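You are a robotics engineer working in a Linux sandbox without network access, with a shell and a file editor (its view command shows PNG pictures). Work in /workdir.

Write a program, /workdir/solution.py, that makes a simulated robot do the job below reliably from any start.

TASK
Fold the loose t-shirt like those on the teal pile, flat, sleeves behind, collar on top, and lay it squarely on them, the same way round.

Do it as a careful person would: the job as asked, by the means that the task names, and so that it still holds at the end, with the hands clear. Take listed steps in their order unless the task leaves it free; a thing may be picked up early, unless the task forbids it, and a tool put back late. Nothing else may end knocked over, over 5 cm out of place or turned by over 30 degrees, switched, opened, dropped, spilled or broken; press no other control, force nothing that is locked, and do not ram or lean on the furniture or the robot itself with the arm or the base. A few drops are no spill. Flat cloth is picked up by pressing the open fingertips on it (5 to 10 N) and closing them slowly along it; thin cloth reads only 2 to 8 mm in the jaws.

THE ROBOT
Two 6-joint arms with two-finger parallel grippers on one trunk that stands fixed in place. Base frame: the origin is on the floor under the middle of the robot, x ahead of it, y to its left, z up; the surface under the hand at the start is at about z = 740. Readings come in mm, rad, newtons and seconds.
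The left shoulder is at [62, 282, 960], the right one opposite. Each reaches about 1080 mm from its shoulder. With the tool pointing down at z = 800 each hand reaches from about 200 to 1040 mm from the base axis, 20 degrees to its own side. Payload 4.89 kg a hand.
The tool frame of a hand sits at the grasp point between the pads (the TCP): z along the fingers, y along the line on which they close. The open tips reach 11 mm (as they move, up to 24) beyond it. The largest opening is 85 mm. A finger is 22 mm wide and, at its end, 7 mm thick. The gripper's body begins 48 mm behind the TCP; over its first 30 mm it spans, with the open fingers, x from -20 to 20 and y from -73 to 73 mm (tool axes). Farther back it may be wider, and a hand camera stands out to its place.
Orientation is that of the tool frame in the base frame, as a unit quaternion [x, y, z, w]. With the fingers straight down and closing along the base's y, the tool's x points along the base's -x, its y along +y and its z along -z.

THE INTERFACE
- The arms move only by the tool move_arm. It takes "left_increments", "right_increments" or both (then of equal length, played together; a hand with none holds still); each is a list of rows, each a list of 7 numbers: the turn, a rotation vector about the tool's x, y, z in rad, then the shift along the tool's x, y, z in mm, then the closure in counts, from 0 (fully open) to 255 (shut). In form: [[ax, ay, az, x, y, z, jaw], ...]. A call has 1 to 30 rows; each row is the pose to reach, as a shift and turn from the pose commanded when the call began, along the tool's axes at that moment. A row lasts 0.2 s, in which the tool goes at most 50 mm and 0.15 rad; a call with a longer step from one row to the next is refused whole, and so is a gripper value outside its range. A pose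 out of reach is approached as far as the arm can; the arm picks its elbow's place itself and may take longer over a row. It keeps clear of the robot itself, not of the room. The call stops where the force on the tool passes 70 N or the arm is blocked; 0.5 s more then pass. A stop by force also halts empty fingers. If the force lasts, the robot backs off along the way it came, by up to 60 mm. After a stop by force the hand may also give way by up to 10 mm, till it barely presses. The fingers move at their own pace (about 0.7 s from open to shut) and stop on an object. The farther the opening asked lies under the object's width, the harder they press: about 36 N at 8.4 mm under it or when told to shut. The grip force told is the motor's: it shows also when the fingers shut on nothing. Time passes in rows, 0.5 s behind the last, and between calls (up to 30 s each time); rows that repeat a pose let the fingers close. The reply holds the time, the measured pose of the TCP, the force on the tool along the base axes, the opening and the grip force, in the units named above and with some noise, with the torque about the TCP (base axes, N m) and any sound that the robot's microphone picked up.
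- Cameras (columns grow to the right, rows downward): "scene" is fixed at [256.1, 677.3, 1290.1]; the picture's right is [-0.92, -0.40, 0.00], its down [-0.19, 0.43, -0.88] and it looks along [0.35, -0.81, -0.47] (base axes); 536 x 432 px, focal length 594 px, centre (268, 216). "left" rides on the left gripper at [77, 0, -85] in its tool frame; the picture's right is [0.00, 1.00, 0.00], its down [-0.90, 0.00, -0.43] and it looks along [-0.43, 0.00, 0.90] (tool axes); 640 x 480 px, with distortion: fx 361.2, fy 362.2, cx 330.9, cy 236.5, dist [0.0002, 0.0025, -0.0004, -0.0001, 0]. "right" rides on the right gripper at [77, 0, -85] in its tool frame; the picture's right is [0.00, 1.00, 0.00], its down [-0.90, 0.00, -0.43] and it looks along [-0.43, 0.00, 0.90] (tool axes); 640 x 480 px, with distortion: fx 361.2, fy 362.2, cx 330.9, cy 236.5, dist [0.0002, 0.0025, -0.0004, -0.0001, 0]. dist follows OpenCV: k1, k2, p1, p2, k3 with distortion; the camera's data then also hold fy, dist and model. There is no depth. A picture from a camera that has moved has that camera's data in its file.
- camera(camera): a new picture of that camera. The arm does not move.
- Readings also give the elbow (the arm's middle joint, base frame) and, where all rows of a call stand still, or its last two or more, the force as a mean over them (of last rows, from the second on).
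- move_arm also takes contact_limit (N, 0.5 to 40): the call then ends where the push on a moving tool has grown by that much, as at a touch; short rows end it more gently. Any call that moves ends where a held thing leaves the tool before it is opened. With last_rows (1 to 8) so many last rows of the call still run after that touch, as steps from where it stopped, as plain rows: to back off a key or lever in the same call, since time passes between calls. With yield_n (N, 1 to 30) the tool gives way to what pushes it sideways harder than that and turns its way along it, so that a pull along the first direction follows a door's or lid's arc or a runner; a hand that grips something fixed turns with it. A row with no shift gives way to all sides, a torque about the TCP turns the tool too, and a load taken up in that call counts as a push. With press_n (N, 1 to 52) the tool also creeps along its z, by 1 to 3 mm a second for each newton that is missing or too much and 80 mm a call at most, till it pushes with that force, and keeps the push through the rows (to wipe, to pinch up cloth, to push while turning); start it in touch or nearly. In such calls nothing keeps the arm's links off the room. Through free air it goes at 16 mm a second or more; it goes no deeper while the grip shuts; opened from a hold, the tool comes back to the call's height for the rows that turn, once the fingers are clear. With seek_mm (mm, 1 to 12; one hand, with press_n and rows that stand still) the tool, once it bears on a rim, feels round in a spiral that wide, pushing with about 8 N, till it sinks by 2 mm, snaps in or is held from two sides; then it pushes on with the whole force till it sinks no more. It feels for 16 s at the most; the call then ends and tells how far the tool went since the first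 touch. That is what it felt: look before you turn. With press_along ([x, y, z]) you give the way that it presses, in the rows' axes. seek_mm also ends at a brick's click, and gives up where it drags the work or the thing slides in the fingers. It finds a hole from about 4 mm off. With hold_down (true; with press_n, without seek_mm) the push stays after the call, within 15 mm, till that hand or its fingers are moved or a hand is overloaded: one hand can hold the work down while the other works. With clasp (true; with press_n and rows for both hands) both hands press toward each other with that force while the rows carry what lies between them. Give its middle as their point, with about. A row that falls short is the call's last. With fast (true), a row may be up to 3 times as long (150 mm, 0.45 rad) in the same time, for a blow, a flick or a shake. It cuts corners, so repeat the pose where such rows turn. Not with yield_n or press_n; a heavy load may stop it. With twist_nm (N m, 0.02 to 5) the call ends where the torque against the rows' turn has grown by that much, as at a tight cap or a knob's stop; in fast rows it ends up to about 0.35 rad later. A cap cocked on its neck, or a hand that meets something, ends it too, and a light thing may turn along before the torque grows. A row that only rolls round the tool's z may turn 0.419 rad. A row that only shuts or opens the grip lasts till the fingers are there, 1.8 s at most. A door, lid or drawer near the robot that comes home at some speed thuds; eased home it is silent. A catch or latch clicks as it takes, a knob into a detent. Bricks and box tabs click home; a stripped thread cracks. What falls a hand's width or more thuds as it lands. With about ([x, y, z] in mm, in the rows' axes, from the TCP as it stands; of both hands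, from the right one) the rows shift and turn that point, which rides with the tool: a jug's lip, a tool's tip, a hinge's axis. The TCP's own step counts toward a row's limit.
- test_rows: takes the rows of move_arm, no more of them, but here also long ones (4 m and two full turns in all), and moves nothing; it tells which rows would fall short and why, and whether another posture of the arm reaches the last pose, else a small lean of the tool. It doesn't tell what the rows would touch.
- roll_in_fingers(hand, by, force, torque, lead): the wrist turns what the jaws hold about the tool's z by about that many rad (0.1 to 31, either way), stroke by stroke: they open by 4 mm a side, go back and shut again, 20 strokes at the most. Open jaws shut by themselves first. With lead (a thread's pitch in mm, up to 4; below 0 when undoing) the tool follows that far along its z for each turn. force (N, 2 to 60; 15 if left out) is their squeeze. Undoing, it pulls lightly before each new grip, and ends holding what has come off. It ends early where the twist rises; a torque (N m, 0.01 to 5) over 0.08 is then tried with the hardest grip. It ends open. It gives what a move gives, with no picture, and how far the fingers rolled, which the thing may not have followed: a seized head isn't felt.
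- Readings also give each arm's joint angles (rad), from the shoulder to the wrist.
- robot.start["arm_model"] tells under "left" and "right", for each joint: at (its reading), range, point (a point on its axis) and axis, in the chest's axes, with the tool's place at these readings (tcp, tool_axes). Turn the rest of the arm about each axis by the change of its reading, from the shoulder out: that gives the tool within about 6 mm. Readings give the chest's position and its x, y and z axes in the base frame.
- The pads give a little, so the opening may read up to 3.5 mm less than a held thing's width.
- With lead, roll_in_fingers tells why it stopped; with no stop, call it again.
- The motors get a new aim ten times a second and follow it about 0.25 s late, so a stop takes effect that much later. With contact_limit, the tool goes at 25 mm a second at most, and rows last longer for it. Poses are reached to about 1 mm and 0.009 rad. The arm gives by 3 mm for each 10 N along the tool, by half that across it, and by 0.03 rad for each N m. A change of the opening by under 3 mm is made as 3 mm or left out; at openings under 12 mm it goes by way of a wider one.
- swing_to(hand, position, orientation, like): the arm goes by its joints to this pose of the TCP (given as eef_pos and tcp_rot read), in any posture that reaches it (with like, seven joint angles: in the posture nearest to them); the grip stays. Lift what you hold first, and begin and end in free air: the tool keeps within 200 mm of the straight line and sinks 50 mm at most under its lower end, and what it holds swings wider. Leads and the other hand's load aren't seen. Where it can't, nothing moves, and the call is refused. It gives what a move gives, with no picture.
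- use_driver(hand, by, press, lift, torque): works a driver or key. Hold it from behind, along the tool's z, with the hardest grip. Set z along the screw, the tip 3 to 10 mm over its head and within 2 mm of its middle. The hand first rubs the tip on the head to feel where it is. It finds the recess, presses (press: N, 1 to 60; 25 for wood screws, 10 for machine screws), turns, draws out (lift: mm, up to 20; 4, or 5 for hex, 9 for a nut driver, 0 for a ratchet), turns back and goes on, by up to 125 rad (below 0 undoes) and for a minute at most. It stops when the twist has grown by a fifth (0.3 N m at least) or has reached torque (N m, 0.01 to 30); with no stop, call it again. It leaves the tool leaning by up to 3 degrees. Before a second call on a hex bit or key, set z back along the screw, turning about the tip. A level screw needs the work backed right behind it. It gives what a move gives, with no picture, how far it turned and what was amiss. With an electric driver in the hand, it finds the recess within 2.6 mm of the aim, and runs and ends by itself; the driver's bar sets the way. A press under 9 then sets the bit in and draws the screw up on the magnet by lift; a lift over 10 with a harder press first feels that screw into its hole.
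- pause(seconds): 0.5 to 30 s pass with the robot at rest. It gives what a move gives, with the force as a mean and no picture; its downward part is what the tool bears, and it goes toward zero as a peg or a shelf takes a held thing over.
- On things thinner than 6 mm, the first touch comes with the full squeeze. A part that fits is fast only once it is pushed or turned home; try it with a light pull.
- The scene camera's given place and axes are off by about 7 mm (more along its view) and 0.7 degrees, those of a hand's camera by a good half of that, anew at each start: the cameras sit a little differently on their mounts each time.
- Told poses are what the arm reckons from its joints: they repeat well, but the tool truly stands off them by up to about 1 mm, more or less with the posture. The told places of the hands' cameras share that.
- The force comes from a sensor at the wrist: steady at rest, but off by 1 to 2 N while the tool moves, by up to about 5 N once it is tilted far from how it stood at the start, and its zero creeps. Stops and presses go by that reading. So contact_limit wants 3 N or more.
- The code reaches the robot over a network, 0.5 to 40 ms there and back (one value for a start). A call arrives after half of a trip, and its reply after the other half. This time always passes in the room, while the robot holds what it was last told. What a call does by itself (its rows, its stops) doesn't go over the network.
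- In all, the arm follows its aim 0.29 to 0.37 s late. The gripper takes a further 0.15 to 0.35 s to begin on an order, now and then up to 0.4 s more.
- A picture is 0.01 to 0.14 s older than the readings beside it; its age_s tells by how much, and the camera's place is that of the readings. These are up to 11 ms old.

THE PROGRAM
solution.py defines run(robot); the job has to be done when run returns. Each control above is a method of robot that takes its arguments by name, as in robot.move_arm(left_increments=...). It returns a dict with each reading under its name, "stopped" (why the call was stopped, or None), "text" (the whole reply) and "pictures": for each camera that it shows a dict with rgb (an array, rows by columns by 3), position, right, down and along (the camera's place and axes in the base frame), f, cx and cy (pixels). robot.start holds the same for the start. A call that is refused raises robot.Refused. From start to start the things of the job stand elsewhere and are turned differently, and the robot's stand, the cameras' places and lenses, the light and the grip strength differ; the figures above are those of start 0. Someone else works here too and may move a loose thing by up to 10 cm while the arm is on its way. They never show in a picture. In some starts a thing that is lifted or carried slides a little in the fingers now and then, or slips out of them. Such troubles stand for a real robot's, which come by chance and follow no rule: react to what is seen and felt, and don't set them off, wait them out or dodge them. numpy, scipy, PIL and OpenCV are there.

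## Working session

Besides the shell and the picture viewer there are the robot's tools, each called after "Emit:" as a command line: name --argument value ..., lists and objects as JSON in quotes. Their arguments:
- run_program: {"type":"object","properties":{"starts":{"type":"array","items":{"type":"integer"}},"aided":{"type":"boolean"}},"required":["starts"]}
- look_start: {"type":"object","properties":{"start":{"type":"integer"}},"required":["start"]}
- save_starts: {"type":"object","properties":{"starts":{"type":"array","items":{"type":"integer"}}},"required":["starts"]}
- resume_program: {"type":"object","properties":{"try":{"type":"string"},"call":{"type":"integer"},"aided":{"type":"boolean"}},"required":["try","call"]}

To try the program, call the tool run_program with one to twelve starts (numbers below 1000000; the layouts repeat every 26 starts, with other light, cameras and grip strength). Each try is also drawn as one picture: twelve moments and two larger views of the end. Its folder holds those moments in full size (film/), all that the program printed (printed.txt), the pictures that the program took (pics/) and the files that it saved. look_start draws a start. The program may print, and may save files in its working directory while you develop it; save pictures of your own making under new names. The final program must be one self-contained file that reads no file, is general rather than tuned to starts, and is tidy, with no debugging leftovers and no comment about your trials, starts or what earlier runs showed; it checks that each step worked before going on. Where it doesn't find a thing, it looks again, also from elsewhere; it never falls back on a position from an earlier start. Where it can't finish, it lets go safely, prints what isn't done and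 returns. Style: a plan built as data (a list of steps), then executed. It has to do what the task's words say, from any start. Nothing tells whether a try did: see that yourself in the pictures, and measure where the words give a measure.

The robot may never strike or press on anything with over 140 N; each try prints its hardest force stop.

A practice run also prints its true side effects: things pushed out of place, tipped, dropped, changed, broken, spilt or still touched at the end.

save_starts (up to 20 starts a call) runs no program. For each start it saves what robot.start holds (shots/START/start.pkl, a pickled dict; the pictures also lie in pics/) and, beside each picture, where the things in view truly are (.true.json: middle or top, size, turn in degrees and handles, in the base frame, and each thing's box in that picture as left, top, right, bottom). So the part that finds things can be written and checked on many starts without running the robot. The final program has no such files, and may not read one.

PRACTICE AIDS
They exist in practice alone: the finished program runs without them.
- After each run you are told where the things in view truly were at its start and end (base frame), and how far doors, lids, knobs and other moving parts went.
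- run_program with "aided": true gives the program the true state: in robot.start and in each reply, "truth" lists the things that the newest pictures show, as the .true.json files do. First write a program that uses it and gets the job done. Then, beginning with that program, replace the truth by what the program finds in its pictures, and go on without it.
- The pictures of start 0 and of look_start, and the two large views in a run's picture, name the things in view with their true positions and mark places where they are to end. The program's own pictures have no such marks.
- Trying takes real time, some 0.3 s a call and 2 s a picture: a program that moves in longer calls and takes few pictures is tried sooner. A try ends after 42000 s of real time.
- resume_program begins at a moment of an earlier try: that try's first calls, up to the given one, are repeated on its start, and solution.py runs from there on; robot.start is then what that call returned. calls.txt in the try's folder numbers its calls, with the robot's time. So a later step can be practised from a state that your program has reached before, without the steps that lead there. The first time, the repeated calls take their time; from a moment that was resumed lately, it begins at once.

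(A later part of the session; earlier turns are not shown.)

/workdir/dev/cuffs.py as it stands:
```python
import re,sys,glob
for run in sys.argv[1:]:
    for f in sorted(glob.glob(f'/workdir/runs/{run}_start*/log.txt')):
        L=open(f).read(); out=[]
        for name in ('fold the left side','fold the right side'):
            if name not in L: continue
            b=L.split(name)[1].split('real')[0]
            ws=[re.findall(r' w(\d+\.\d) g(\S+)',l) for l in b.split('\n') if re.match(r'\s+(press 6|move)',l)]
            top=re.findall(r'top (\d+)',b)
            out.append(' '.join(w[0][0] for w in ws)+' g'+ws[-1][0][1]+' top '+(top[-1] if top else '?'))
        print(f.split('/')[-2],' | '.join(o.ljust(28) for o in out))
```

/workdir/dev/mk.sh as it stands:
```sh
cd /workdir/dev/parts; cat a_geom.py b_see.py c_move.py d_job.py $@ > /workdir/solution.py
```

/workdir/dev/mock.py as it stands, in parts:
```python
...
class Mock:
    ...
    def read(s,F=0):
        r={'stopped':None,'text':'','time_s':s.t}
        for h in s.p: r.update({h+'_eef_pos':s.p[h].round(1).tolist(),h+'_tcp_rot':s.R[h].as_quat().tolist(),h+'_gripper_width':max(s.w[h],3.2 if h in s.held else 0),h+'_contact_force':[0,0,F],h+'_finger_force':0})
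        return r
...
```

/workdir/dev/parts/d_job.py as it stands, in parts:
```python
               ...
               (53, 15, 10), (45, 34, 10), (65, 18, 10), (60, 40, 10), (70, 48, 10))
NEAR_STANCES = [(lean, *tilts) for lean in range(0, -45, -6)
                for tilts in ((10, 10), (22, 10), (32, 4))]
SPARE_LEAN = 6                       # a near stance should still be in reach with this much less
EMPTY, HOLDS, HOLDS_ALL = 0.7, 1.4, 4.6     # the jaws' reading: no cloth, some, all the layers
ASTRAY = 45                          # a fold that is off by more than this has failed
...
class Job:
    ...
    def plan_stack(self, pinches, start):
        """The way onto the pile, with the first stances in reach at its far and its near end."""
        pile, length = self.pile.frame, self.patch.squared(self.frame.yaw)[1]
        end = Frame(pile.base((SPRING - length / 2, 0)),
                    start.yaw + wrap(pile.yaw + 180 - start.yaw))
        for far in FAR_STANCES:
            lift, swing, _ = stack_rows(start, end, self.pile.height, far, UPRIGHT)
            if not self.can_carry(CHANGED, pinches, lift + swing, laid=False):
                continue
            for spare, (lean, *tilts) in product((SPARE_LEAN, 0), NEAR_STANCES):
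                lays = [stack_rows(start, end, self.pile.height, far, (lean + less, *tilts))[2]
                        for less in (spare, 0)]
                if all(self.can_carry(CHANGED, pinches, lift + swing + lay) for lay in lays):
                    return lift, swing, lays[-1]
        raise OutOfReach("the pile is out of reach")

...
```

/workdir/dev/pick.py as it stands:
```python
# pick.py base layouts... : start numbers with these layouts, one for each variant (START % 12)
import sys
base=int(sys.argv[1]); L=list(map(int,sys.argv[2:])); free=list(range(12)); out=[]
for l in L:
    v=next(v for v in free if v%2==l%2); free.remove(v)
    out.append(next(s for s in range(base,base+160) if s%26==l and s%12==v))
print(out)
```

Emit:
run_program --starts '[868,894,862,233,577,676,230,533,662,523,521,444]' --aided true

```text
start 868: the program ran to its end; ended at 39 s after 41 calls; force stops 0; side effects: none; picture: runs/024_start868/film.png
truly, at the start (base frame, mm): teal t-shirt middle [482.0, -89.0, 742.0], its own corners (two of the hem, then the upper outer ends) [[219.0, -267.0, 742.0], [226.0, 98.0, 742.0], [614.0, 183.0, 743.0], [604.0, -366.0, 743.0]], the middle of its top edge [706.0, -93.0, 742.0], 100% lying open; folded teal t-shirt middle [404.0, -559.0, 771.0], turned -92.0 degrees; folded teal t-shirt middle [413.0, -557.0, 750.0], turned -94.0 degrees
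truly, at the end (base frame, mm): teal t-shirt middle [482.0, -89.0, 742.0], its own corners (two of the hem, then the upper outer ends) [[219.0, -267.0, 742.0], [226.0, 98.0, 742.0], [614.0, 183.0, 743.0], [604.0, -366.0, 743.0]], the middle of its top edge [706.0, -93.0, 742.0], 100% lying open; folded teal t-shirt middle [404.0, -559.0, 771.0], turned -92.0 degrees; folded teal t-shirt middle [413.0, -557.0, 750.0], turned -94.0 degrees

start 894: the program ran to its end; ended at 43 s after 39 calls; force stops 0; side effects: none; picture: runs/024_start894/film.png
truly, at the start (base frame, mm): teal t-shirt middle [482.0, -89.0, 742.0], its own corners (two of the hem, then the upper outer ends) [[219.0, -267.0, 742.0], [226.0, 98.0, 742.0], [614.0, 183.0, 743.0], [604.0, -366.0, 743.0]], the middle of its top edge [706.0, -93.0, 742.0], 100% lying open
truly, at the end (base frame, mm): teal t-shirt middle [482.0, -89.0, 742.0], its own corners (two of the hem, then the upper outer ends) [[219.0, -267.0, 742.0], [226.0, 98.0, 742.0], [614.0, 183.0, 743.0], [604.0, -366.0, 743.0]], the middle of its top edge [706.0, -93.0, 742.0], 100% lying open; folded teal t-shirt middle [404.0, -559.0, 771.0], turned -92.0 degrees; folded teal t-shirt middle [413.0, -557.0, 750.0], turned -94.0 degrees

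start 862: the program ran to its end; ended at 38 s after 46 calls; force stops 0; side effects: none; picture: runs/024_start862/film.png
truly, at the start (base frame, mm): teal t-shirt middle [490.0, 96.0, 742.0], its own corners (two of the hem, then the upper outer ends) [[239.0, -99.0, 742.0], [222.0, 265.0, 742.0], [604.0, 376.0, 743.0], [630.0, -172.0, 743.0]], the middle of its top edge [714.0, 106.0, 742.0], 100% lying open; folded teal t-shirt middle [380.0, -396.0, 771.0], turned -83.0 degrees; folded teal t-shirt middle [392.0, -386.0, 750.0], turned -86.0 degrees
truly, at the end (base frame, mm): teal t-shirt middle [490.0, 96.0, 742.0], its own corners (two of the hem, then the upper outer ends) [[239.0, -99.0, 742.0], [222.0, 265.0, 742.0], [604.0, 376.0, 743.0], [630.0, -172.0, 743.0]], the middle of its top edge [714.0, 106.0, 742.0], 100% lying open; folded teal t-shirt middle [380.0, -396.0, 771.0], turned -83.0 degrees; folded teal t-shirt middle [392.0, -386.0, 750.0], turned -86.0 degrees

start 233: the program ran to its end; ended at 39 s after 38 calls; force stops 0; side effects: none; picture: runs/024_start233/film.png
truly, at the start (base frame, mm): teal t-shirt middle [507.0, -13.0, 742.0], its own corners (two of the hem, then the upper outer ends) [[276.0, -232.0, 742.0], [224.0, 129.0, 742.0], [593.0, 276.0, 743.0], [672.0, -267.0, 743.0]], the middle of its top edge [729.0, 19.0, 742.0], 100% lying open; folded teal t-shirt middle [403.0, -457.0, 771.0], turned -90.0 degrees; folded teal t-shirt middle [412.0, -453.0, 750.0], turned -92.0 degrees
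truly, at the end (base frame, mm): teal t-shirt middle [507.0, -13.0, 742.0], its own corners (two of the hem, then the upper outer ends) [[276.0, -232.0, 742.0], [224.0, 129.0, 742.0], [593.0, 276.0, 743.0], [672.0, -267.0, 743.0]], the middle of its top edge [729.0, 19.0, 742.0], 100% lying open; folded teal t-shirt middle [403.0, -457.0, 771.0], turned -90.0 degrees; folded teal t-shirt middle [412.0, -453.0, 750.0], turned -92.0 degrees

start 577: the program ran to its end; ended at 39 s after 33 calls; force stops 0; side effects: none; picture: runs/024_start577/film.png
truly, at the start (base frame, mm): teal t-shirt middle [547.0, -29.0, 742.0], its own corners (two of the hem, then the upper outer ends) [[271.0, -186.0, 742.0], [306.0, 177.0, 742.0], [699.0, 232.0, 743.0], [647.0, -314.0, 743.0]], the middle of its top edge [770.0, -50.0, 742.0], 100% lying open; folded teal t-shirt middle [431.0, -449.0, 771.0], turned -78.0 degrees; folded teal t-shirt middle [442.0, -436.0, 750.0], turned -80.0 degrees
truly, at the end (base frame, mm): teal t-shirt middle [547.0, -29.0, 742.0], its own corners (two of the hem, then the upper outer ends) [[271.0, -186.0, 742.0], [306.0, 177.0, 742.0], [699.0, 232.0, 743.0], [647.0, -314.0, 743.0]], the middle of its top edge [770.0, -50.0, 742.0], 100% lying open; folded teal t-shirt middle [431.0, -449.0, 771.0], turned -78.0 degrees; folded teal t-shirt middle [442.0, -436.0, 750.0], turned -80.0 degrees

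start 676: the program ran to its end; ended at 38 s after 32 calls; force stops 0; side effects: none; picture: runs/024_start676/film.png
truly, at the start (base frame, mm): teal t-shirt middle [540.0, 104.0, 742.0], its own corners (two of the hem, then the upper outer ends) [[310.0, -115.0, 742.0], [256.0, 246.0, 742.0], [625.0, 394.0, 743.0], [706.0, -149.0, 743.0]], the middle of its top edge [761.0, 136.0, 742.0], 100% lying open; folded teal t-shirt middle [463.0, -438.0, 771.0], turned -67.0 degrees; folded teal t-shirt middle [470.0, -428.0, 750.0], turned -69.0 degrees
truly, at the end (base frame, mm): teal t-shirt middle [540.0, 104.0, 742.0], its own corners (two of the hem, then the upper outer ends) [[310.0, -115.0, 742.0], [256.0, 246.0, 742.0], [625.0, 394.0, 743.0], [706.0, -149.0, 743.0]], the middle of its top edge [761.0, 136.0, 742.0], 100% lying open; folded teal t-shirt middle [463.0, -438.0, 771.0], turned -67.0 degrees; folded teal t-shirt middle [470.0, -428.0, 750.0], turned -69.0 degrees

start 230: the program ran to its end; ended at 38 s after 32 calls; force stops 0; side effects: none; picture: runs/024_start230/film.png
truly, at the start (base frame, mm): teal t-shirt middle [569.0, 25.0, 742.0], its own corners (two of the hem, then the upper outer ends) [[324.0, -177.0, 742.0], [296.0, 187.0, 742.0], [674.0, 308.0, 743.0], [717.0, -239.0, 743.0]], the middle of its top edge [792.0, 42.0, 742.0], 100% lying open; folded teal t-shirt middle [431.0, -419.0, 771.0], turned -64.0 degrees; folded teal t-shirt middle [439.0, -410.0, 750.0], turned -67.0 degrees
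truly, at the end (base frame, mm): teal t-shirt middle [569.0, 25.0, 742.0], its own corners (two of the hem, then the upper outer ends) [[324.0, -177.0, 742.0], [296.0, 187.0, 742.0], [674.0, 308.0, 743.0], [717.0, -239.0, 743.0]], the middle of its top edge [792.0, 42.0, 742.0], 100% lying open; folded teal t-shirt middle [431.0, -419.0, 771.0], turned -64.0 degrees; folded teal t-shirt middle [439.0, -410.0, 750.0], turned -67.0 degrees

start 533: the program ran to its end; ended at 39 s after 37 calls; force stops 0; side effects: none; picture: runs/024_start533/film.png
truly, at the start (base frame, mm): teal t-shirt middle [531.0, 143.0, 742.0], its own corners (two of the hem, then the upper outer ends) [[280.0, -51.0, 742.0], [263.0, 314.0, 742.0], [645.0, 423.0, 743.0], [670.0, -125.0, 743.0]], the middle of its top edge [755.0, 154.0, 742.0], 100% lying open; folded teal t-shirt middle [365.0, -282.0, 771.0], turned -98.0 degrees; folded teal t-shirt middle [374.0, -286.0, 750.0], turned -100.0 degrees
truly, at the end (base frame, mm): teal t-shirt middle [531.0, 143.0, 742.0], its own corners (two of the hem, then the upper outer ends) [[280.0, -51.0, 742.0], [263.0, 314.0, 742.0], [645.0, 423.0, 743.0], [670.0, -125.0, 743.0]], the middle of its top edge [755.0, 154.0, 742.0], 100% lying open; folded teal t-shirt middle [365.0, -282.0, 771.0], turned -98.0 degrees; folded teal t-shirt middle [374.0, -286.0, 750.0], turned -100.0 degrees

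start 662: the program ran to its end; ended at 40 s after 32 calls; force stops 0; side effects: none; picture: runs/024_start662/film.png
truly, at the start (base frame, mm): teal t-shirt middle [595.0, 33.0, 742.0], its own corners (two of the hem, then the upper outer ends) [[336.0, -150.0, 742.0], [335.0, 215.0, 742.0], [721.0, 308.0, 743.0], [723.0, -241.0, 743.0]], the middle of its top edge [819.0, 34.0, 742.0], 100% lying open; folded teal t-shirt middle [534.0, -488.0, 771.0], turned -60.0 degrees; folded teal t-shirt middle [540.0, -480.0, 750.0], turned -62.0 degrees
truly, at the end (base frame, mm): teal t-shirt middle [595.0, 33.0, 742.0], its own corners (two of the hem, then the upper outer ends) [[336.0, -150.0, 742.0], [335.0, 215.0, 742.0], [721.0, 308.0, 743.0], [723.0, -241.0, 743.0]], the middle of its top edge [819.0, 34.0, 742.0], 100% lying open; folded teal t-shirt middle [534.0, -488.0, 771.0], turned -60.0 degrees; folded teal t-shirt middle [540.0, -480.0, 750.0], turned -62.0 degrees

start 523: the program ran to its end; ended at 43 s after 35 calls; force stops 0; side effects: none; picture: runs/024_start523/film.png
truly, at the start (base frame, mm): teal t-shirt middle [497.0, -31.0, 742.0], its own corners (two of the hem, then the upper outer ends) [[224.0, -192.0, 742.0], [252.0, 171.0, 742.0], [645.0, 233.0, 743.0], [602.0, -314.0, 743.0]], the middle of its top edge [720.0, -48.0, 742.0], 100% lying open; folded teal t-shirt middle [499.0, -508.0, 771.0], turned -112.0 degrees; folded teal t-shirt middle [509.0, -505.0, 750.0], turned -114.0 degrees
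truly, at the end (base frame, mm): teal t-shirt middle [497.0, -31.0, 742.0], its own corners (two of the hem, then the upper outer ends) [[224.0, -192.0, 742.0], [252.0, 171.0, 742.0], [645.0, 233.0, 743.0], [602.0, -314.0, 743.0]], the middle of its top edge [720.0, -48.0, 742.0], 100% lying open; folded teal t-shirt middle [499.0, -508.0, 771.0], turned -112.0 degrees; folded teal t-shirt middle [509.0, -505.0, 750.0], turned -114.0 degrees

start 521: the program ran to its end; ended at 38 s after 32 calls; force stops 0; side effects: none; picture: runs/024_start521/film.png
truly, at the start (base frame, mm): teal t-shirt middle [591.0, 79.0, 742.0], its own corners (two of the hem, then the upper outer ends) [[312.0, -73.0, 742.0], [354.0, 289.0, 743.0], [748.0, 337.0, 743.0], [686.0, -208.0, 743.0]], the middle of its top edge [813.0, 54.0, 742.0], 100% lying open; folded teal t-shirt middle [416.0, -367.0, 771.0], turned -98.0 degrees; folded teal t-shirt middle [426.0, -371.0, 750.0], turned -100.0 degrees
truly, at the end (base frame, mm): teal t-shirt middle [591.0, 79.0, 742.0], its own corners (two of the hem, then the upper outer ends) [[312.0, -73.0, 742.0], [354.0, 289.0, 743.0], [748.0, 337.0, 743.0], [686.0, -208.0, 743.0]], the middle of its top edge [813.0, 54.0, 742.0], 100% lying open; folded teal t-shirt middle [416.0, -367.0, 771.0], turned -98.0 degrees; folded teal t-shirt middle [426.0, -371.0, 750.0], turned -100.0 degrees

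start 444: the program ran to its end; ended at 38 s after 29 calls; force stops 0; side effects: none; picture: runs/024_start444/film.png
truly, at the start (base frame, mm): teal t-shirt middle [659.0, 122.0, 742.0], its own corners (two of the hem, then the upper outer ends) [[383.0, -35.0, 742.0], [418.0, 328.0, 742.0], [812.0, 383.0, 743.0], [759.0, -163.0, 743.0]], the middle of its top edge [882.0, 101.0, 742.0], 100% lying open; folded teal t-shirt middle [592.0, -379.0, 771.0], turned -103.0 degrees; folded teal t-shirt middle [601.0, -381.0, 750.0], turned -105.0 degrees
truly, at the end (base frame, mm): teal t-shirt middle [659.0, 122.0, 742.0], its own corners (two of the hem, then the upper outer ends) [[383.0, -35.0, 742.0], [418.0, 328.0, 742.0], [812.0, 383.0, 743.0], [759.0, -163.0, 743.0]], the middle of its top edge [882.0, 101.0, 742.0], 100% lying open; folded teal t-shirt middle [592.0, -379.0, 771.0], turned -103.0 degrees; folded teal t-shirt middle [601.0, -381.0, 750.0], turned -105.0 degrees
```

```bash
cd /workdir; for s in 868 894 862 233 577 676 230 533 662 523 521 444; do f=runs/024_start$s/log.txt; echo $s L$((s%26)) $(grep -A1 'find the pile' $f | tail -1) $(grep 'TRUE pile' $f) no:$(grep -c 'no:' $f) $(grep -E '# far|RESULT|NOT ARR' $f | cut -c1-200); done
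```

```text
868 L10 [ 403.5 -561.7] -1.7 [235.8 210.1 40. ] TRUE pile [0, 3, 31] -0.3 no:15 # far [30. 34. 10.] near [-18. 22. 10.] RESULT [True, True, True, True, True, True]
894 L10 [ 402.9 -559.8] -2.0 [236.7 210.1 40. ] TRUE pile [1, 1, 31] 0.0 no:13 # far [30. 34. 10.] near [-12. 32. 4.] RESULT [True, True, True, True, True, True]
862 L4 [ 378.2 -396.6] 6.7 [234.2 208.5 42. ] TRUE pile [2, 0, 31] 0.3 no:17 # far [10. 15. 10.] near [-30. 32. 4.] RESULT [True, True, True, True, True, True]
233 L25 [ 401.2 -457.4] -0.1 [234. 208.6 42. ] TRUE pile [2, 0, 31] 0.1 no:12 # far [10. 15. 10.] near [-24. 10. 10.] RESULT [True, True, True, True, True, True]
577 L5 [ 429.2 -449.5] 12.0 [235.9 210.1 40. ] TRUE pile [2, 0, 31] 0.0 no:6 # far [10. 15. 10.] near [-12. 10. 10.] RESULT [True, True, True, True, True, True]
676 L0 [ 463.3 -439.6] 23.0 [236.5 211.5 38. ] TRUE pile [0, 2, 31] -0.0 no:6 # far [10. 15. 10.] near [-12. 10. 10.] RESULT [True, True, True, True, True, True]
230 L22 [ 431.9 -420.4] 25.4 [233.8 208.6 42. ] TRUE pile [0, 2, 31] 0.6 no:6 # far [10. 15. 10.] near [-12. 10. 10.] RESULT [True, True, True, True, True, True]
533 L13 [ 364.4 -281.7] -7.8 [234.7 208.6 40. ] TRUE pile [1, 0, 31] -0.2 no:11 # far [10. 15. 10.] near [-18. 32. 4.] RESULT [True, True, True, True, True, True]
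662 L12 [ 533.8 -490.3] 30.2 [235.4 210.2 42. ] TRUE pile [1, 2, 31] -0.2 no:6 # far [25. 22. 10.] near [-6. 22. 10.] RESULT [True, True, True, True, True, True]
523 L3 [ 497.4 -508.9] -21.5 [233.5 207.1 42. ] TRUE pile [1, 1, 31] -0.5 no:8 # far [65. 18. 10.] near [ 0. 10. 10.] RESULT [True, True, True, True, True, True]
521 L1 [ 415.5 -369.5] -7.7 [236.4 210. 40. ] TRUE pile [0, 3, 31] -0.3 no:6 # far [10. 15. 10.] near [-12. 10. 10.] RESULT [True, True, True, True, True, True]
444 L2 [ 591.6 -379.9] -12.7 [234.6 207. 42. ] TRUE pile [0, 1, 31] -0.3 no:3 # far [32. 15. 10.] near [ 0. 10. 10.] RESULT [True, True, True, True, True, True]
```

```bash
cd /workdir; python3 - <<'E'
p='dev/parts/d_job.py'; s=open(p).read()
def rep(a,b):
    global s
    assert s.count(a)==1,a
    s=s.replace(a,b)
rep('''NEAR_STANCES = [(lean, *tilts) for lean in range(0, -45, -6)
                for tilts in ((10, 10), (22, 10), (32, 4))]
SPARE_LEAN = 6                       # a near stance should still be in reach with this much less
''','''NEAR_STANCES = [(lean, tilt, 10) for tilt in (10, 22) for lean in range(0, -36, -6)]
# Near the trunk the arms crowd each other, so a stance with some lean to spare is preferred.
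NEAR_CHOICES = [(stance, 6) for stance in NEAR_STANCES] + [
    (stance, 0) for stance in sorted(NEAR_STANCES) + [(-18, 32, 4), (-30, 32, 4), (-42, 10, 10)]]
''')
rep("for spare, (lean, *tilts) in product((SPARE_LEAN, 0), NEAR_STANCES):","for (lean, *tilts), spare in NEAR_CHOICES:")
open(p,'w').write(s)
E
sh dev/mk.sh z_dev.py; python3 dev/mock.py 10,4,13,14 | cut -c1-150; for s in 10 4 13 14; do grep '# far' /tmp/m/000_start$s/log.txt | tail -1; done; python3 dev/pick.py 1000 14 16 4 10 22 2 19 25 13 1 9 11
```

```text
Stopped: the shirt does not lie squarely on the pile. Not done: check that it lies squarely
10 t=158 [-146. -105.] [113. 105.] []
Stopped: the shirt does not lie squarely on the pile. Not done: check that it lies squarely
4 t=158 [-146. -104.] [112. 105.] []
Stopped: the shirt does not lie squarely on the pile. Not done: check that it lies squarely
13 t=159 [-145. -104.] [112. 104.] []
14 t=157 [-145. -104.] [113. 105.] []
   # far [30. 34. 10.] near [-18.  22.  10.]
   # far [10. 15. 10.] near [-18.  10.  10.]
   # far [10. 15. 10.] near [-12.  10.  10.]
   # far [10. 15. 10.] near [ 0. 10. 10.]
[1080, 1082, 1096, 1050, 1088, 1042, 1033, 1143, 1001, 1015, 1101, 1103]
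```

Emit:
run_program --starts '[1080,1082,1096,1050,1088,1042,1033,1143,1001,1015,1101,1103]' --aided true

```text
start 1080: the program ran to its end; ended at 132 s after 101 calls; force stops 0; side effects: none; picture: runs/025_start1080/film.png
truly, at the start (base frame, mm): teal t-shirt middle [517.0, 92.0, 742.0], its own corners (two of the hem, then the upper outer ends) [[241.0, -65.0, 742.0], [276.0, 298.0, 742.0], [670.0, 353.0, 743.0], [617.0, -193.0, 743.0]], the middle of its top edge [740.0, 71.0, 742.0], 100% lying open; folded teal t-shirt middle [476.0, -411.0, 771.0], turned -78.0 degrees; folded teal t-shirt middle [487.0, -398.0, 750.0], turned -81.0 degrees
truly, at the end (base frame, mm): teal t-shirt middle [465.0, -407.0, 794.0], its own corners (two of the hem, then the upper outer ends) [[576.0, -364.0, 797.0], [581.0, -412.0, 796.0], [489.0, -357.0, 808.0], [413.0, -333.0, 792.0]], the middle of its top edge [579.0, -371.0, 798.0], 27% lying open; folded teal t-shirt middle [476.0, -411.0, 771.0], turned -78.0 degrees; folded teal t-shirt middle [487.0, -398.0, 750.0], turned -81.0 degrees

start 1082: the program ran to its end; ended at 128 s after 100 calls; force stops 0; side effects: none; picture: runs/025_start1082/film.png
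truly, at the start (base frame, mm): teal t-shirt middle [625.0, 76.0, 742.0], its own corners (two of the hem, then the upper outer ends) [[391.0, -138.0, 742.0], [344.0, 223.0, 742.0], [715.0, 365.0, 743.0], [786.0, -180.0, 743.0]], the middle of its top edge [847.0, 105.0, 742.0], 100% lying open; folded teal t-shirt middle [474.0, -428.0, 771.0], turned -71.0 degrees; folded teal t-shirt middle [483.0, -415.0, 750.0], turned -74.0 degrees
truly, at the end (base frame, mm): teal t-shirt middle [463.0, -432.0, 793.0], its own corners (two of the hem, then the upper outer ends) [[569.0, -362.0, 797.0], [589.0, -441.0, 791.0], [491.0, -387.0, 810.0], [430.0, -366.0, 790.0]], the middle of its top edge [573.0, -390.0, 789.0], 28% lying open; folded teal t-shirt middle [474.0, -428.0, 771.0], turned -71.0 degrees; folded teal t-shirt middle [483.0, -415.0, 750.0], turned -74.0 degrees

start 1096: the program ran to its end; ended at 128 s after 110 calls; force stops 0; side effects: none; picture: runs/025_start1096/film.png
truly, at the start (base frame, mm): teal t-shirt middle [490.0, 95.0, 742.0], its own corners (two of the hem, then the upper outer ends) [[239.0, -99.0, 742.0], [222.0, 265.0, 742.0], [604.0, 376.0, 743.0], [630.0, -173.0, 743.0]], the middle of its top edge [714.0, 106.0, 742.0], 100% lying open; folded teal t-shirt middle [380.0, -396.0, 771.0], turned -83.0 degrees; folded teal t-shirt middle [392.0, -386.0, 750.0], turned -86.0 degrees
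truly, at the end (base frame, mm): teal t-shirt middle [355.0, -402.0, 794.0], its own corners (two of the hem, then the upper outer ends) [[452.0, -375.0, 798.0], [477.0, -428.0, 796.0], [390.0, -359.0, 808.0], [344.0, -333.0, 790.0]], the middle of its top edge [477.0, -396.0, 789.0], 27% lying open; folded teal t-shirt middle [377.0, -397.0, 771.0], turned -83.0 degrees; folded teal t-shirt middle [390.0, -387.0, 750.0], turned -86.0 degrees

start 1050: the program ran to its end; ended at 136 s after 116 calls; force stops 0; side effects: none; picture: runs/025_start1050/film.png
truly, at the start (base frame, mm): teal t-shirt middle [482.0, -89.0, 742.0], its own corners (two of the hem, then the upper outer ends) [[219.0, -267.0, 742.0], [226.0, 98.0, 742.0], [614.0, 183.0, 743.0], [604.0, -366.0, 743.0]], the middle of its top edge [706.0, -93.0, 742.0], 100% lying open; folded teal t-shirt middle [404.0, -559.0, 771.0], turned -92.0 degrees; folded teal t-shirt middle [413.0, -557.0, 750.0], turned -94.0 degrees
truly, at the end (base frame, mm): teal t-shirt middle [388.0, -558.0, 793.0], its own corners (two of the hem, then the upper outer ends) [[509.0, -547.0, 791.0], [498.0, -617.0, 794.0], [432.0, -514.0, 804.0], [407.0, -508.0, 790.0]], the middle of its top edge [503.0, -549.0, 794.0], 28% lying open; folded teal t-shirt middle [404.0, -559.0, 771.0], turned -92.0 degrees; folded teal t-shirt middle [413.0, -557.0, 750.0], turned -94.0 degrees

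start 1088: the program ran to its end; ended at 131 s after 101 calls; force stops 0; side effects: none; picture: runs/025_start1088/film.png
truly, at the start (base frame, mm): teal t-shirt middle [569.0, 25.0, 742.0], its own corners (two of the hem, then the upper outer ends) [[324.0, -177.0, 742.0], [296.0, 187.0, 742.0], [674.0, 308.0, 743.0], [717.0, -239.0, 743.0]], the middle of its top edge [792.0, 42.0, 742.0], 100% lying open; folded teal t-shirt middle [432.0, -418.0, 771.0], turned -64.0 degrees; folded teal t-shirt middle [439.0, -410.0, 750.0], turned -67.0 degrees
truly, at the end (base frame, mm): teal t-shirt middle [424.0, -429.0, 793.0], its own corners (two of the hem, then the upper outer ends) [[526.0, -339.0, 792.0], [523.0, -411.0, 794.0], [453.0, -388.0, 796.0], [456.0, -416.0, 786.0]], the middle of its top edge [524.0, -386.0, 793.0], 30% lying open; folded teal t-shirt middle [432.0, -418.0, 771.0], turned -64.0 degrees; folded teal t-shirt middle [439.0, -410.0, 750.0], turned -67.0 degrees

start 1042: the program ran to its end; ended at 131 s after 103 calls; force stops 0; side effects: none; picture: runs/025_start1042/film.png
truly, at the start (base frame, mm): teal t-shirt middle [659.0, 122.0, 742.0], its own corners (two of the hem, then the upper outer ends) [[383.0, -35.0, 742.0], [418.0, 328.0, 742.0], [812.0, 383.0, 743.0], [759.0, -163.0, 743.0]], the middle of its top edge [882.0, 101.0, 742.0], 100% lying open; folded teal t-shirt middle [592.0, -379.0, 771.0], turned -103.0 degrees; folded teal t-shirt middle [601.0, -381.0, 750.0], turned -105.0 degrees
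truly, at the end (base frame, mm): teal t-shirt middle [584.0, -375.0, 794.0], its own corners (two of the hem, then the upper outer ends) [[712.0, -368.0, 792.0], [687.0, -440.0, 790.0], [630.0, -344.0, 801.0], [585.0, -315.0, 790.0]], the middle of its top edge [700.0, -401.0, 789.0], 28% lying open; folded teal t-shirt middle [592.0, -379.0, 771.0], turned -103.0 degrees; folded teal t-shirt middle [601.0, -381.0, 750.0], turned -105.0 degrees

start 1033: the program ran to its end; ended at 133 s after 100 calls; force stops 0; side effects: none; picture: runs/025_start1033/film.png
truly, at the start (base frame, mm): teal t-shirt middle [547.0, 79.0, 742.0], its own corners (two of the hem, then the upper outer ends) [[318.0, -141.0, 742.0], [262.0, 220.0, 742.0], [630.0, 370.0, 743.0], [714.0, -172.0, 743.0]], the middle of its top edge [768.0, 114.0, 742.0], 100% lying open; folded teal t-shirt middle [436.0, -426.0, 771.0], turned -92.0 degrees; folded teal t-shirt middle [445.0, -424.0, 750.0], turned -94.0 degrees
truly, at the end (base frame, mm): teal t-shirt middle [421.0, -423.0, 794.0], its own corners (two of the hem, then the upper outer ends) [[534.0, -404.0, 796.0], [537.0, -465.0, 797.0], [449.0, -384.0, 804.0], [424.0, -387.0, 794.0]], the middle of its top edge [538.0, -429.0, 794.0], 27% lying open; folded teal t-shirt middle [436.0, -426.0, 771.0], turned -92.0 degrees; folded teal t-shirt middle [445.0, -424.0, 750.0], turned -94.0 degrees

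start 1143: the program ran to its end; ended at 134 s after 107 calls; force stops 0; side effects: none; picture: runs/025_start1143/film.png
truly, at the start (base frame, mm): teal t-shirt middle [507.0, -14.0, 742.0], its own corners (two of the hem, then the upper outer ends) [[276.0, -232.0, 742.0], [224.0, 129.0, 742.0], [593.0, 276.0, 743.0], [672.0, -267.0, 743.0]], the middle of its top edge [729.0, 19.0, 742.0], 100% lying open; folded teal t-shirt middle [403.0, -457.0, 771.0], turned -90.0 degrees; folded teal t-shirt middle [412.0, -453.0, 750.0], turned -92.0 degrees
truly, at the end (base frame, mm): teal t-shirt middle [388.0, -464.0, 793.0], its own corners (two of the hem, then the upper outer ends) [[501.0, -423.0, 797.0], [509.0, -530.0, 794.0], [436.0, -479.0, 786.0], [375.0, -380.0, 790.0]], the middle of its top edge [505.0, -471.0, 789.0], 29% lying open; folded teal t-shirt middle [403.0, -457.0, 771.0], turned -90.0 degrees; folded teal t-shirt middle [412.0, -453.0, 750.0], turned -92.0 degrees
Stopped: the shirt does not lie squarely on the pile. Not done: check that it lies squarely

start 1001: the program ran to its end; ended at 130 s after 103 calls; force stops 0; side effects: none; picture: runs/025_start1001/film.png
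truly, at the start (base frame, mm): teal t-shirt middle [531.0, 143.0, 742.0], its own corners (two of the hem, then the upper outer ends) [[280.0, -51.0, 742.0], [263.0, 314.0, 742.0], [645.0, 423.0, 743.0], [670.0, -125.0, 743.0]], the middle of its top edge [755.0, 154.0, 742.0], 100% lying open
truly, at the end (base frame, mm): teal t-shirt middle [352.0, -282.0, 794.0], its own corners (two of the hem, then the upper outer ends) [[457.0, -276.0, 795.0], [465.0, -350.0, 792.0], [412.0, -269.0, 793.0], [342.0, -205.0, 790.0]], the middle of its top edge [471.0, -294.0, 789.0], 28% lying open; folded teal t-shirt middle [365.0, -282.0, 771.0], turned -98.0 degrees; folded teal t-shirt middle [374.0, -286.0, 750.0], turned -100.0 degrees

start 1015: the program ran to its end; ended at 130 s after 100 calls; force stops 0; side effects: none; picture: runs/025_start1015/film.png
truly, at the start (base frame, mm): teal t-shirt middle [591.0, 79.0, 742.0], its own corners (two of the hem, then the upper outer ends) [[312.0, -73.0, 742.0], [354.0, 289.0, 743.0], [748.0, 337.0, 743.0], [686.0, -208.0, 743.0]], the middle of its top edge [813.0, 54.0, 742.0], 100% lying open; folded teal t-shirt middle [416.0, -367.0, 771.0], turned -98.0 degrees; folded teal t-shirt middle [426.0, -371.0, 750.0], turned -100.0 degrees
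truly, at the end (base frame, mm): teal t-shirt middle [397.0, -363.0, 793.0], its own corners (two of the hem, then the upper outer ends) [[517.0, -348.0, 796.0], [492.0, -427.0, 798.0], [434.0, -343.0, 801.0], [394.0, -302.0, 790.0]], the middle of its top edge [517.0, -382.0, 792.0], 28% lying open; folded teal t-shirt middle [416.0, -367.0, 771.0], turned -98.0 degrees; folded teal t-shirt middle [426.0, -371.0, 750.0], turned -100.0 degrees

start 1101: the program ran to its end; ended at 133 s after 102 calls; force stops 0; side effects: none; picture: runs/025_start1101/film.png
truly, at the start (base frame, mm): teal t-shirt middle [623.0, 97.0, 742.0], its own corners (two of the hem, then the upper outer ends) [[332.0, -31.0, 742.0], [404.0, 327.0, 742.0], [801.0, 341.0, 743.0], [694.0, -197.0, 743.0]], the middle of its top edge [842.0, 53.0, 742.0], 100% lying open; folded teal t-shirt middle [579.0, -391.0, 771.0], turned -85.0 degrees; folded teal t-shirt middle [591.0, -382.0, 750.0], turned -87.0 degrees
truly, at the end (base frame, mm): teal t-shirt middle [563.0, -387.0, 794.0], its own corners (two of the hem, then the upper outer ends) [[681.0, -332.0, 796.0], [694.0, -422.0, 797.0], [598.0, -336.0, 798.0], [569.0, -431.0, 799.0]], the middle of its top edge [670.0, -363.0, 788.0], 27% lying open; folded teal t-shirt middle [579.0, -391.0, 771.0], turned -85.0 degrees; folded teal t-shirt middle [591.0, -382.0, 750.0], turned -87.0 degrees

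start 1103: the program ran to its end; ended at 131 s after 102 calls; force stops 0; side effects: none; picture: runs/025_start1103/film.png
truly, at the start (base frame, mm): teal t-shirt middle [568.0, 102.0, 742.0], its own corners (two of the hem, then the upper outer ends) [[314.0, -89.0, 742.0], [303.0, 275.0, 742.0], [686.0, 380.0, 743.0], [703.0, -169.0, 743.0]], the middle of its top edge [792.0, 109.0, 742.0], 100% lying open; folded teal t-shirt middle [568.0, -345.0, 771.0], turned -87.0 degrees; folded teal t-shirt middle [578.0, -339.0, 750.0], turned -90.0 degrees
truly, at the end (base frame, mm): teal t-shirt middle [558.0, -341.0, 793.0], its own corners (two of the hem, then the upper outer ends) [[669.0, -321.0, 796.0], [683.0, -377.0, 792.0], [586.0, -288.0, 806.0], [529.0, -273.0, 791.0]], the middle of its top edge [678.0, -329.0, 795.0], 27% lying open; folded teal t-shirt middle [568.0, -345.0, 771.0], turned -87.0 degrees; folded teal t-shirt middle [578.0, -339.0, 750.0], turned -90.0 degrees
```

```bash
cd /workdir; S="1080 1082 1096 1050 1088 1042 1033 1143 1001 1015 1101 1103"; python3 dev/three.py 025 $S; for s in $S; do f=runs/025_start$s/log.txt; echo $s L$((s%26)) $(grep -h -E '# far' $f) $(grep 'move 14' $f | tail -1 | grep -oE 'Fz[-0-9.]+') NA:$(grep -c 'NOT ARR' $f) $(grep 'TRUE pile' $f | tail -1); done; python3 dev/cuffs.py 025
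```

```text
1080 -103/95 -101/102 -91/101 | 4.4 4.4 | tops [7, 20, 25, 42, 34, 74] neck [-118, -18, 10] [108, 20, 58] [[-120,93],[-112,-97],[115,-93],[113,102]] 5
1082 -116/91 -117/99 -103/98 | 5.9 4.8 | tops [7, 21, 22, 42, 36, 76] neck [-117, -7, 8] [107, 7, 49] [[-116,104],[-119,-96],[106,-111],[117,97]] 5
1096 -111/96 -109/101 -104/97 | 4.8 5.1 | tops [7, 19, 21, 35, 34, 75] neck [-119, 2, 2] [98, -10, 49] [[-130,101],[-130,-100],[93,-107],[90,94]] 5
1050 -106/98 -104/98 -98/88 | 4.1 3.5 | tops [7, 27, 28, 40, 38, 76] neck [-116, -9, 7] [99, 14, 54] [[-113,-101],[95,-120],[84,113],[-118,99]] 5
1088 -108/98 -113/103 -102/100 | 4.8 4.4 | tops [8, 24, 27, 38, 38, 75] neck [-115, 4, 6] [98, -8, 53] [[-115,95],[-121,-102],[107,-108],[123,95]] 5
1042 -104/104 -110/100 -98/89 | 4.8 6.3 | tops [8, 29, 31, 53, 42, 80] neck [-75, 3, 16] [111, 4, 49] [[-116,-100],[109,-109],[120,104],[-113,103]] 5
1033 -108/98 -112/102 -102/97 | 4.8 6.0 | tops [7, 27, 26, 37, 35, 76] neck [-116, -2, 4] [102, 0, 54] [[-120,-99],[106,-102],[108,98],[-121,102]] 5
1143 -104/106 -108/107 -98/100 | 4.8 4.8 | tops [7, 31, 27, 39, 35, 78] neck [-118, -8, 7] [102, -13, 49] [[-125,-98],[99,-121],[106,96],[-120,99]] 5 STOP the shirt does not lie squarely on the pile
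1001 -99/104 -108/103 -98/98 | 5.3 5.9 | tops [7, 20, 30, 35, 33, 75] neck [-116, -5, 2] [107, 5, 49] [[-119,-100],[110,-104],[99,103],[-117,101]] 5
1015 -108/102 -113/104 -101/98 | 6.4 6.1 | tops [7, 21, 28, 39, 34, 76] neck [-119, 4, 2] [103, 0, 52] [[-120,-102],[90,-109],[99,107],[-122,104]] 5
1101 -101/92 -97/99 -67/98 | 4.5 2.0 | tops [7, 21, 28, 47, 48, 74] neck [-74, 10, 22] [93, 19, 48] [[-127,96],[-119,-93],[114,-96],[101,117]] 5
1103 -105/99 -105/101 -90/98 | 4.4 3.9 | tops [9, 19, 29, 37, 32, 73] neck [-118, -8, 5] [110, 12, 55] [[-114,104],[-115,-98],[115,-101],[111,97]] 5
1080 L14 # far [10. 15. 10.] near [ 0. 10. 10.] Fz1.2 Fz1.1 NA:0 TRUE pile [-1, 1, 31] 0.4
1082 L16 # far [10. 15. 10.] near [-6. 10. 10.] Fz1.0 Fz-0.3 NA:0 TRUE pile [1, 2, 31] 0.4
1096 L4 # far [10. 15. 10.] near [-30. 10. 10.] Fz-0.4 Fz3.3 NA:0 TRUE pile [-2, 0, 31] 0.4
1050 L10 # far [30. 34. 10.] near [-18. 22. 10.] Fz1.2 Fz3.0 NA:0 TRUE pile [1, 0, 31] -0.0
1088 L22 # far [10. 15. 10.] near [-12. 10. 10.] Fz2.4 Fz0.4 NA:0 TRUE pile [1, 3, 31] 0.5
1042 L2 # far [32. 15. 10.] near [ 0. 10. 10.] Fz-0.5 Fz-0.2 NA:0 TRUE pile [1, 2, 31] -0.3
1033 L19 # far [10. 15. 10.] near [-6. 10. 10.] Fz1.2 Fz-0.3 NA:0 TRUE pile [0, 0, 31] -0.1
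1143 L25 # far [10. 15. 10.] near [-24. 10. 10.] Fz2.2 Fz2.4 NA:0 TRUE pile [0, 1, 31] -0.1
1001 L13 # far [10. 15. 10.] near [-24. 10. 10.] Fz1.1 Fz0.5 NA:0 TRUE pile [1, 2, 31] -0.0
1015 L1 # far [10. 15. 10.] near [-12. 10. 10.] Fz1.2 Fz0.2 NA:0 TRUE pile [1, 0, 31] 0.0
1101 L9 # far [22. 15. 10.] near [ 0. 10. 10.] Fz-0.5 Fz-0.2 NA:0 TRUE pile [0, -1, 31] -0.3
1103 L11 # far [10. 15. 10.] near [ 0. 10. 10.] Fz2.0 Fz0.1 NA:0 TRUE pile [-1, 1, 31] 0.6
025_start1001 4.4 4.4 4.4 g7.3 top 20      | 4.4 4.4 4.0 g7.2 top 30     
025_start1015 5.1 5.1 3.5 g27.4 top 21     | 3.5 3.2 3.2 g27.8 top 28    
025_start1033 2.7 2.4 2.4 g34.1 top 27     | 4.8 4.4 4.4 g4.9 top 26     
025_start1042 4.1 3.7 3.7 g20.5 top 29     | 5.2 4.8 4.4 g2.9 top 31     
025_start1050 4.9 2.3 2.3 g34.1 top 27     | 3.5 3.2 2.9 g32.1 top 28    
025_start1080 3.2 2.8 2.8 g31.2 top 20     | 4.4 4.0 4.0 g10.7 top 25    
025_start1082 3.5 3.5 3.3 g34.8 top 21     | 4.4 4.0 2.4 g34.9 top 22    
025_start1088 4.8 4.8 4.4 g5.1 top 24      | 3.3 2.9 2.9 g40.1 top 27    
025_start1096 4.0 3.6 3.6 g6.7 top 19      | 4.8 4.4 4.0 g5.3 top 21     
025_start1101 4.0 2.5 2.5 g31.8 top 21     | 4.5 4.5 4.5 g4.7 top 28     
025_start1103 3.1 2.9 2.9 g36.0 top 19     | 4.4 4.4 3.9 g6.5 top 29     
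025_start1143 4.4 4.4 4.0 g4.2 top 31      | 4.8 4.8 4.4 g5.3 top 27     
```

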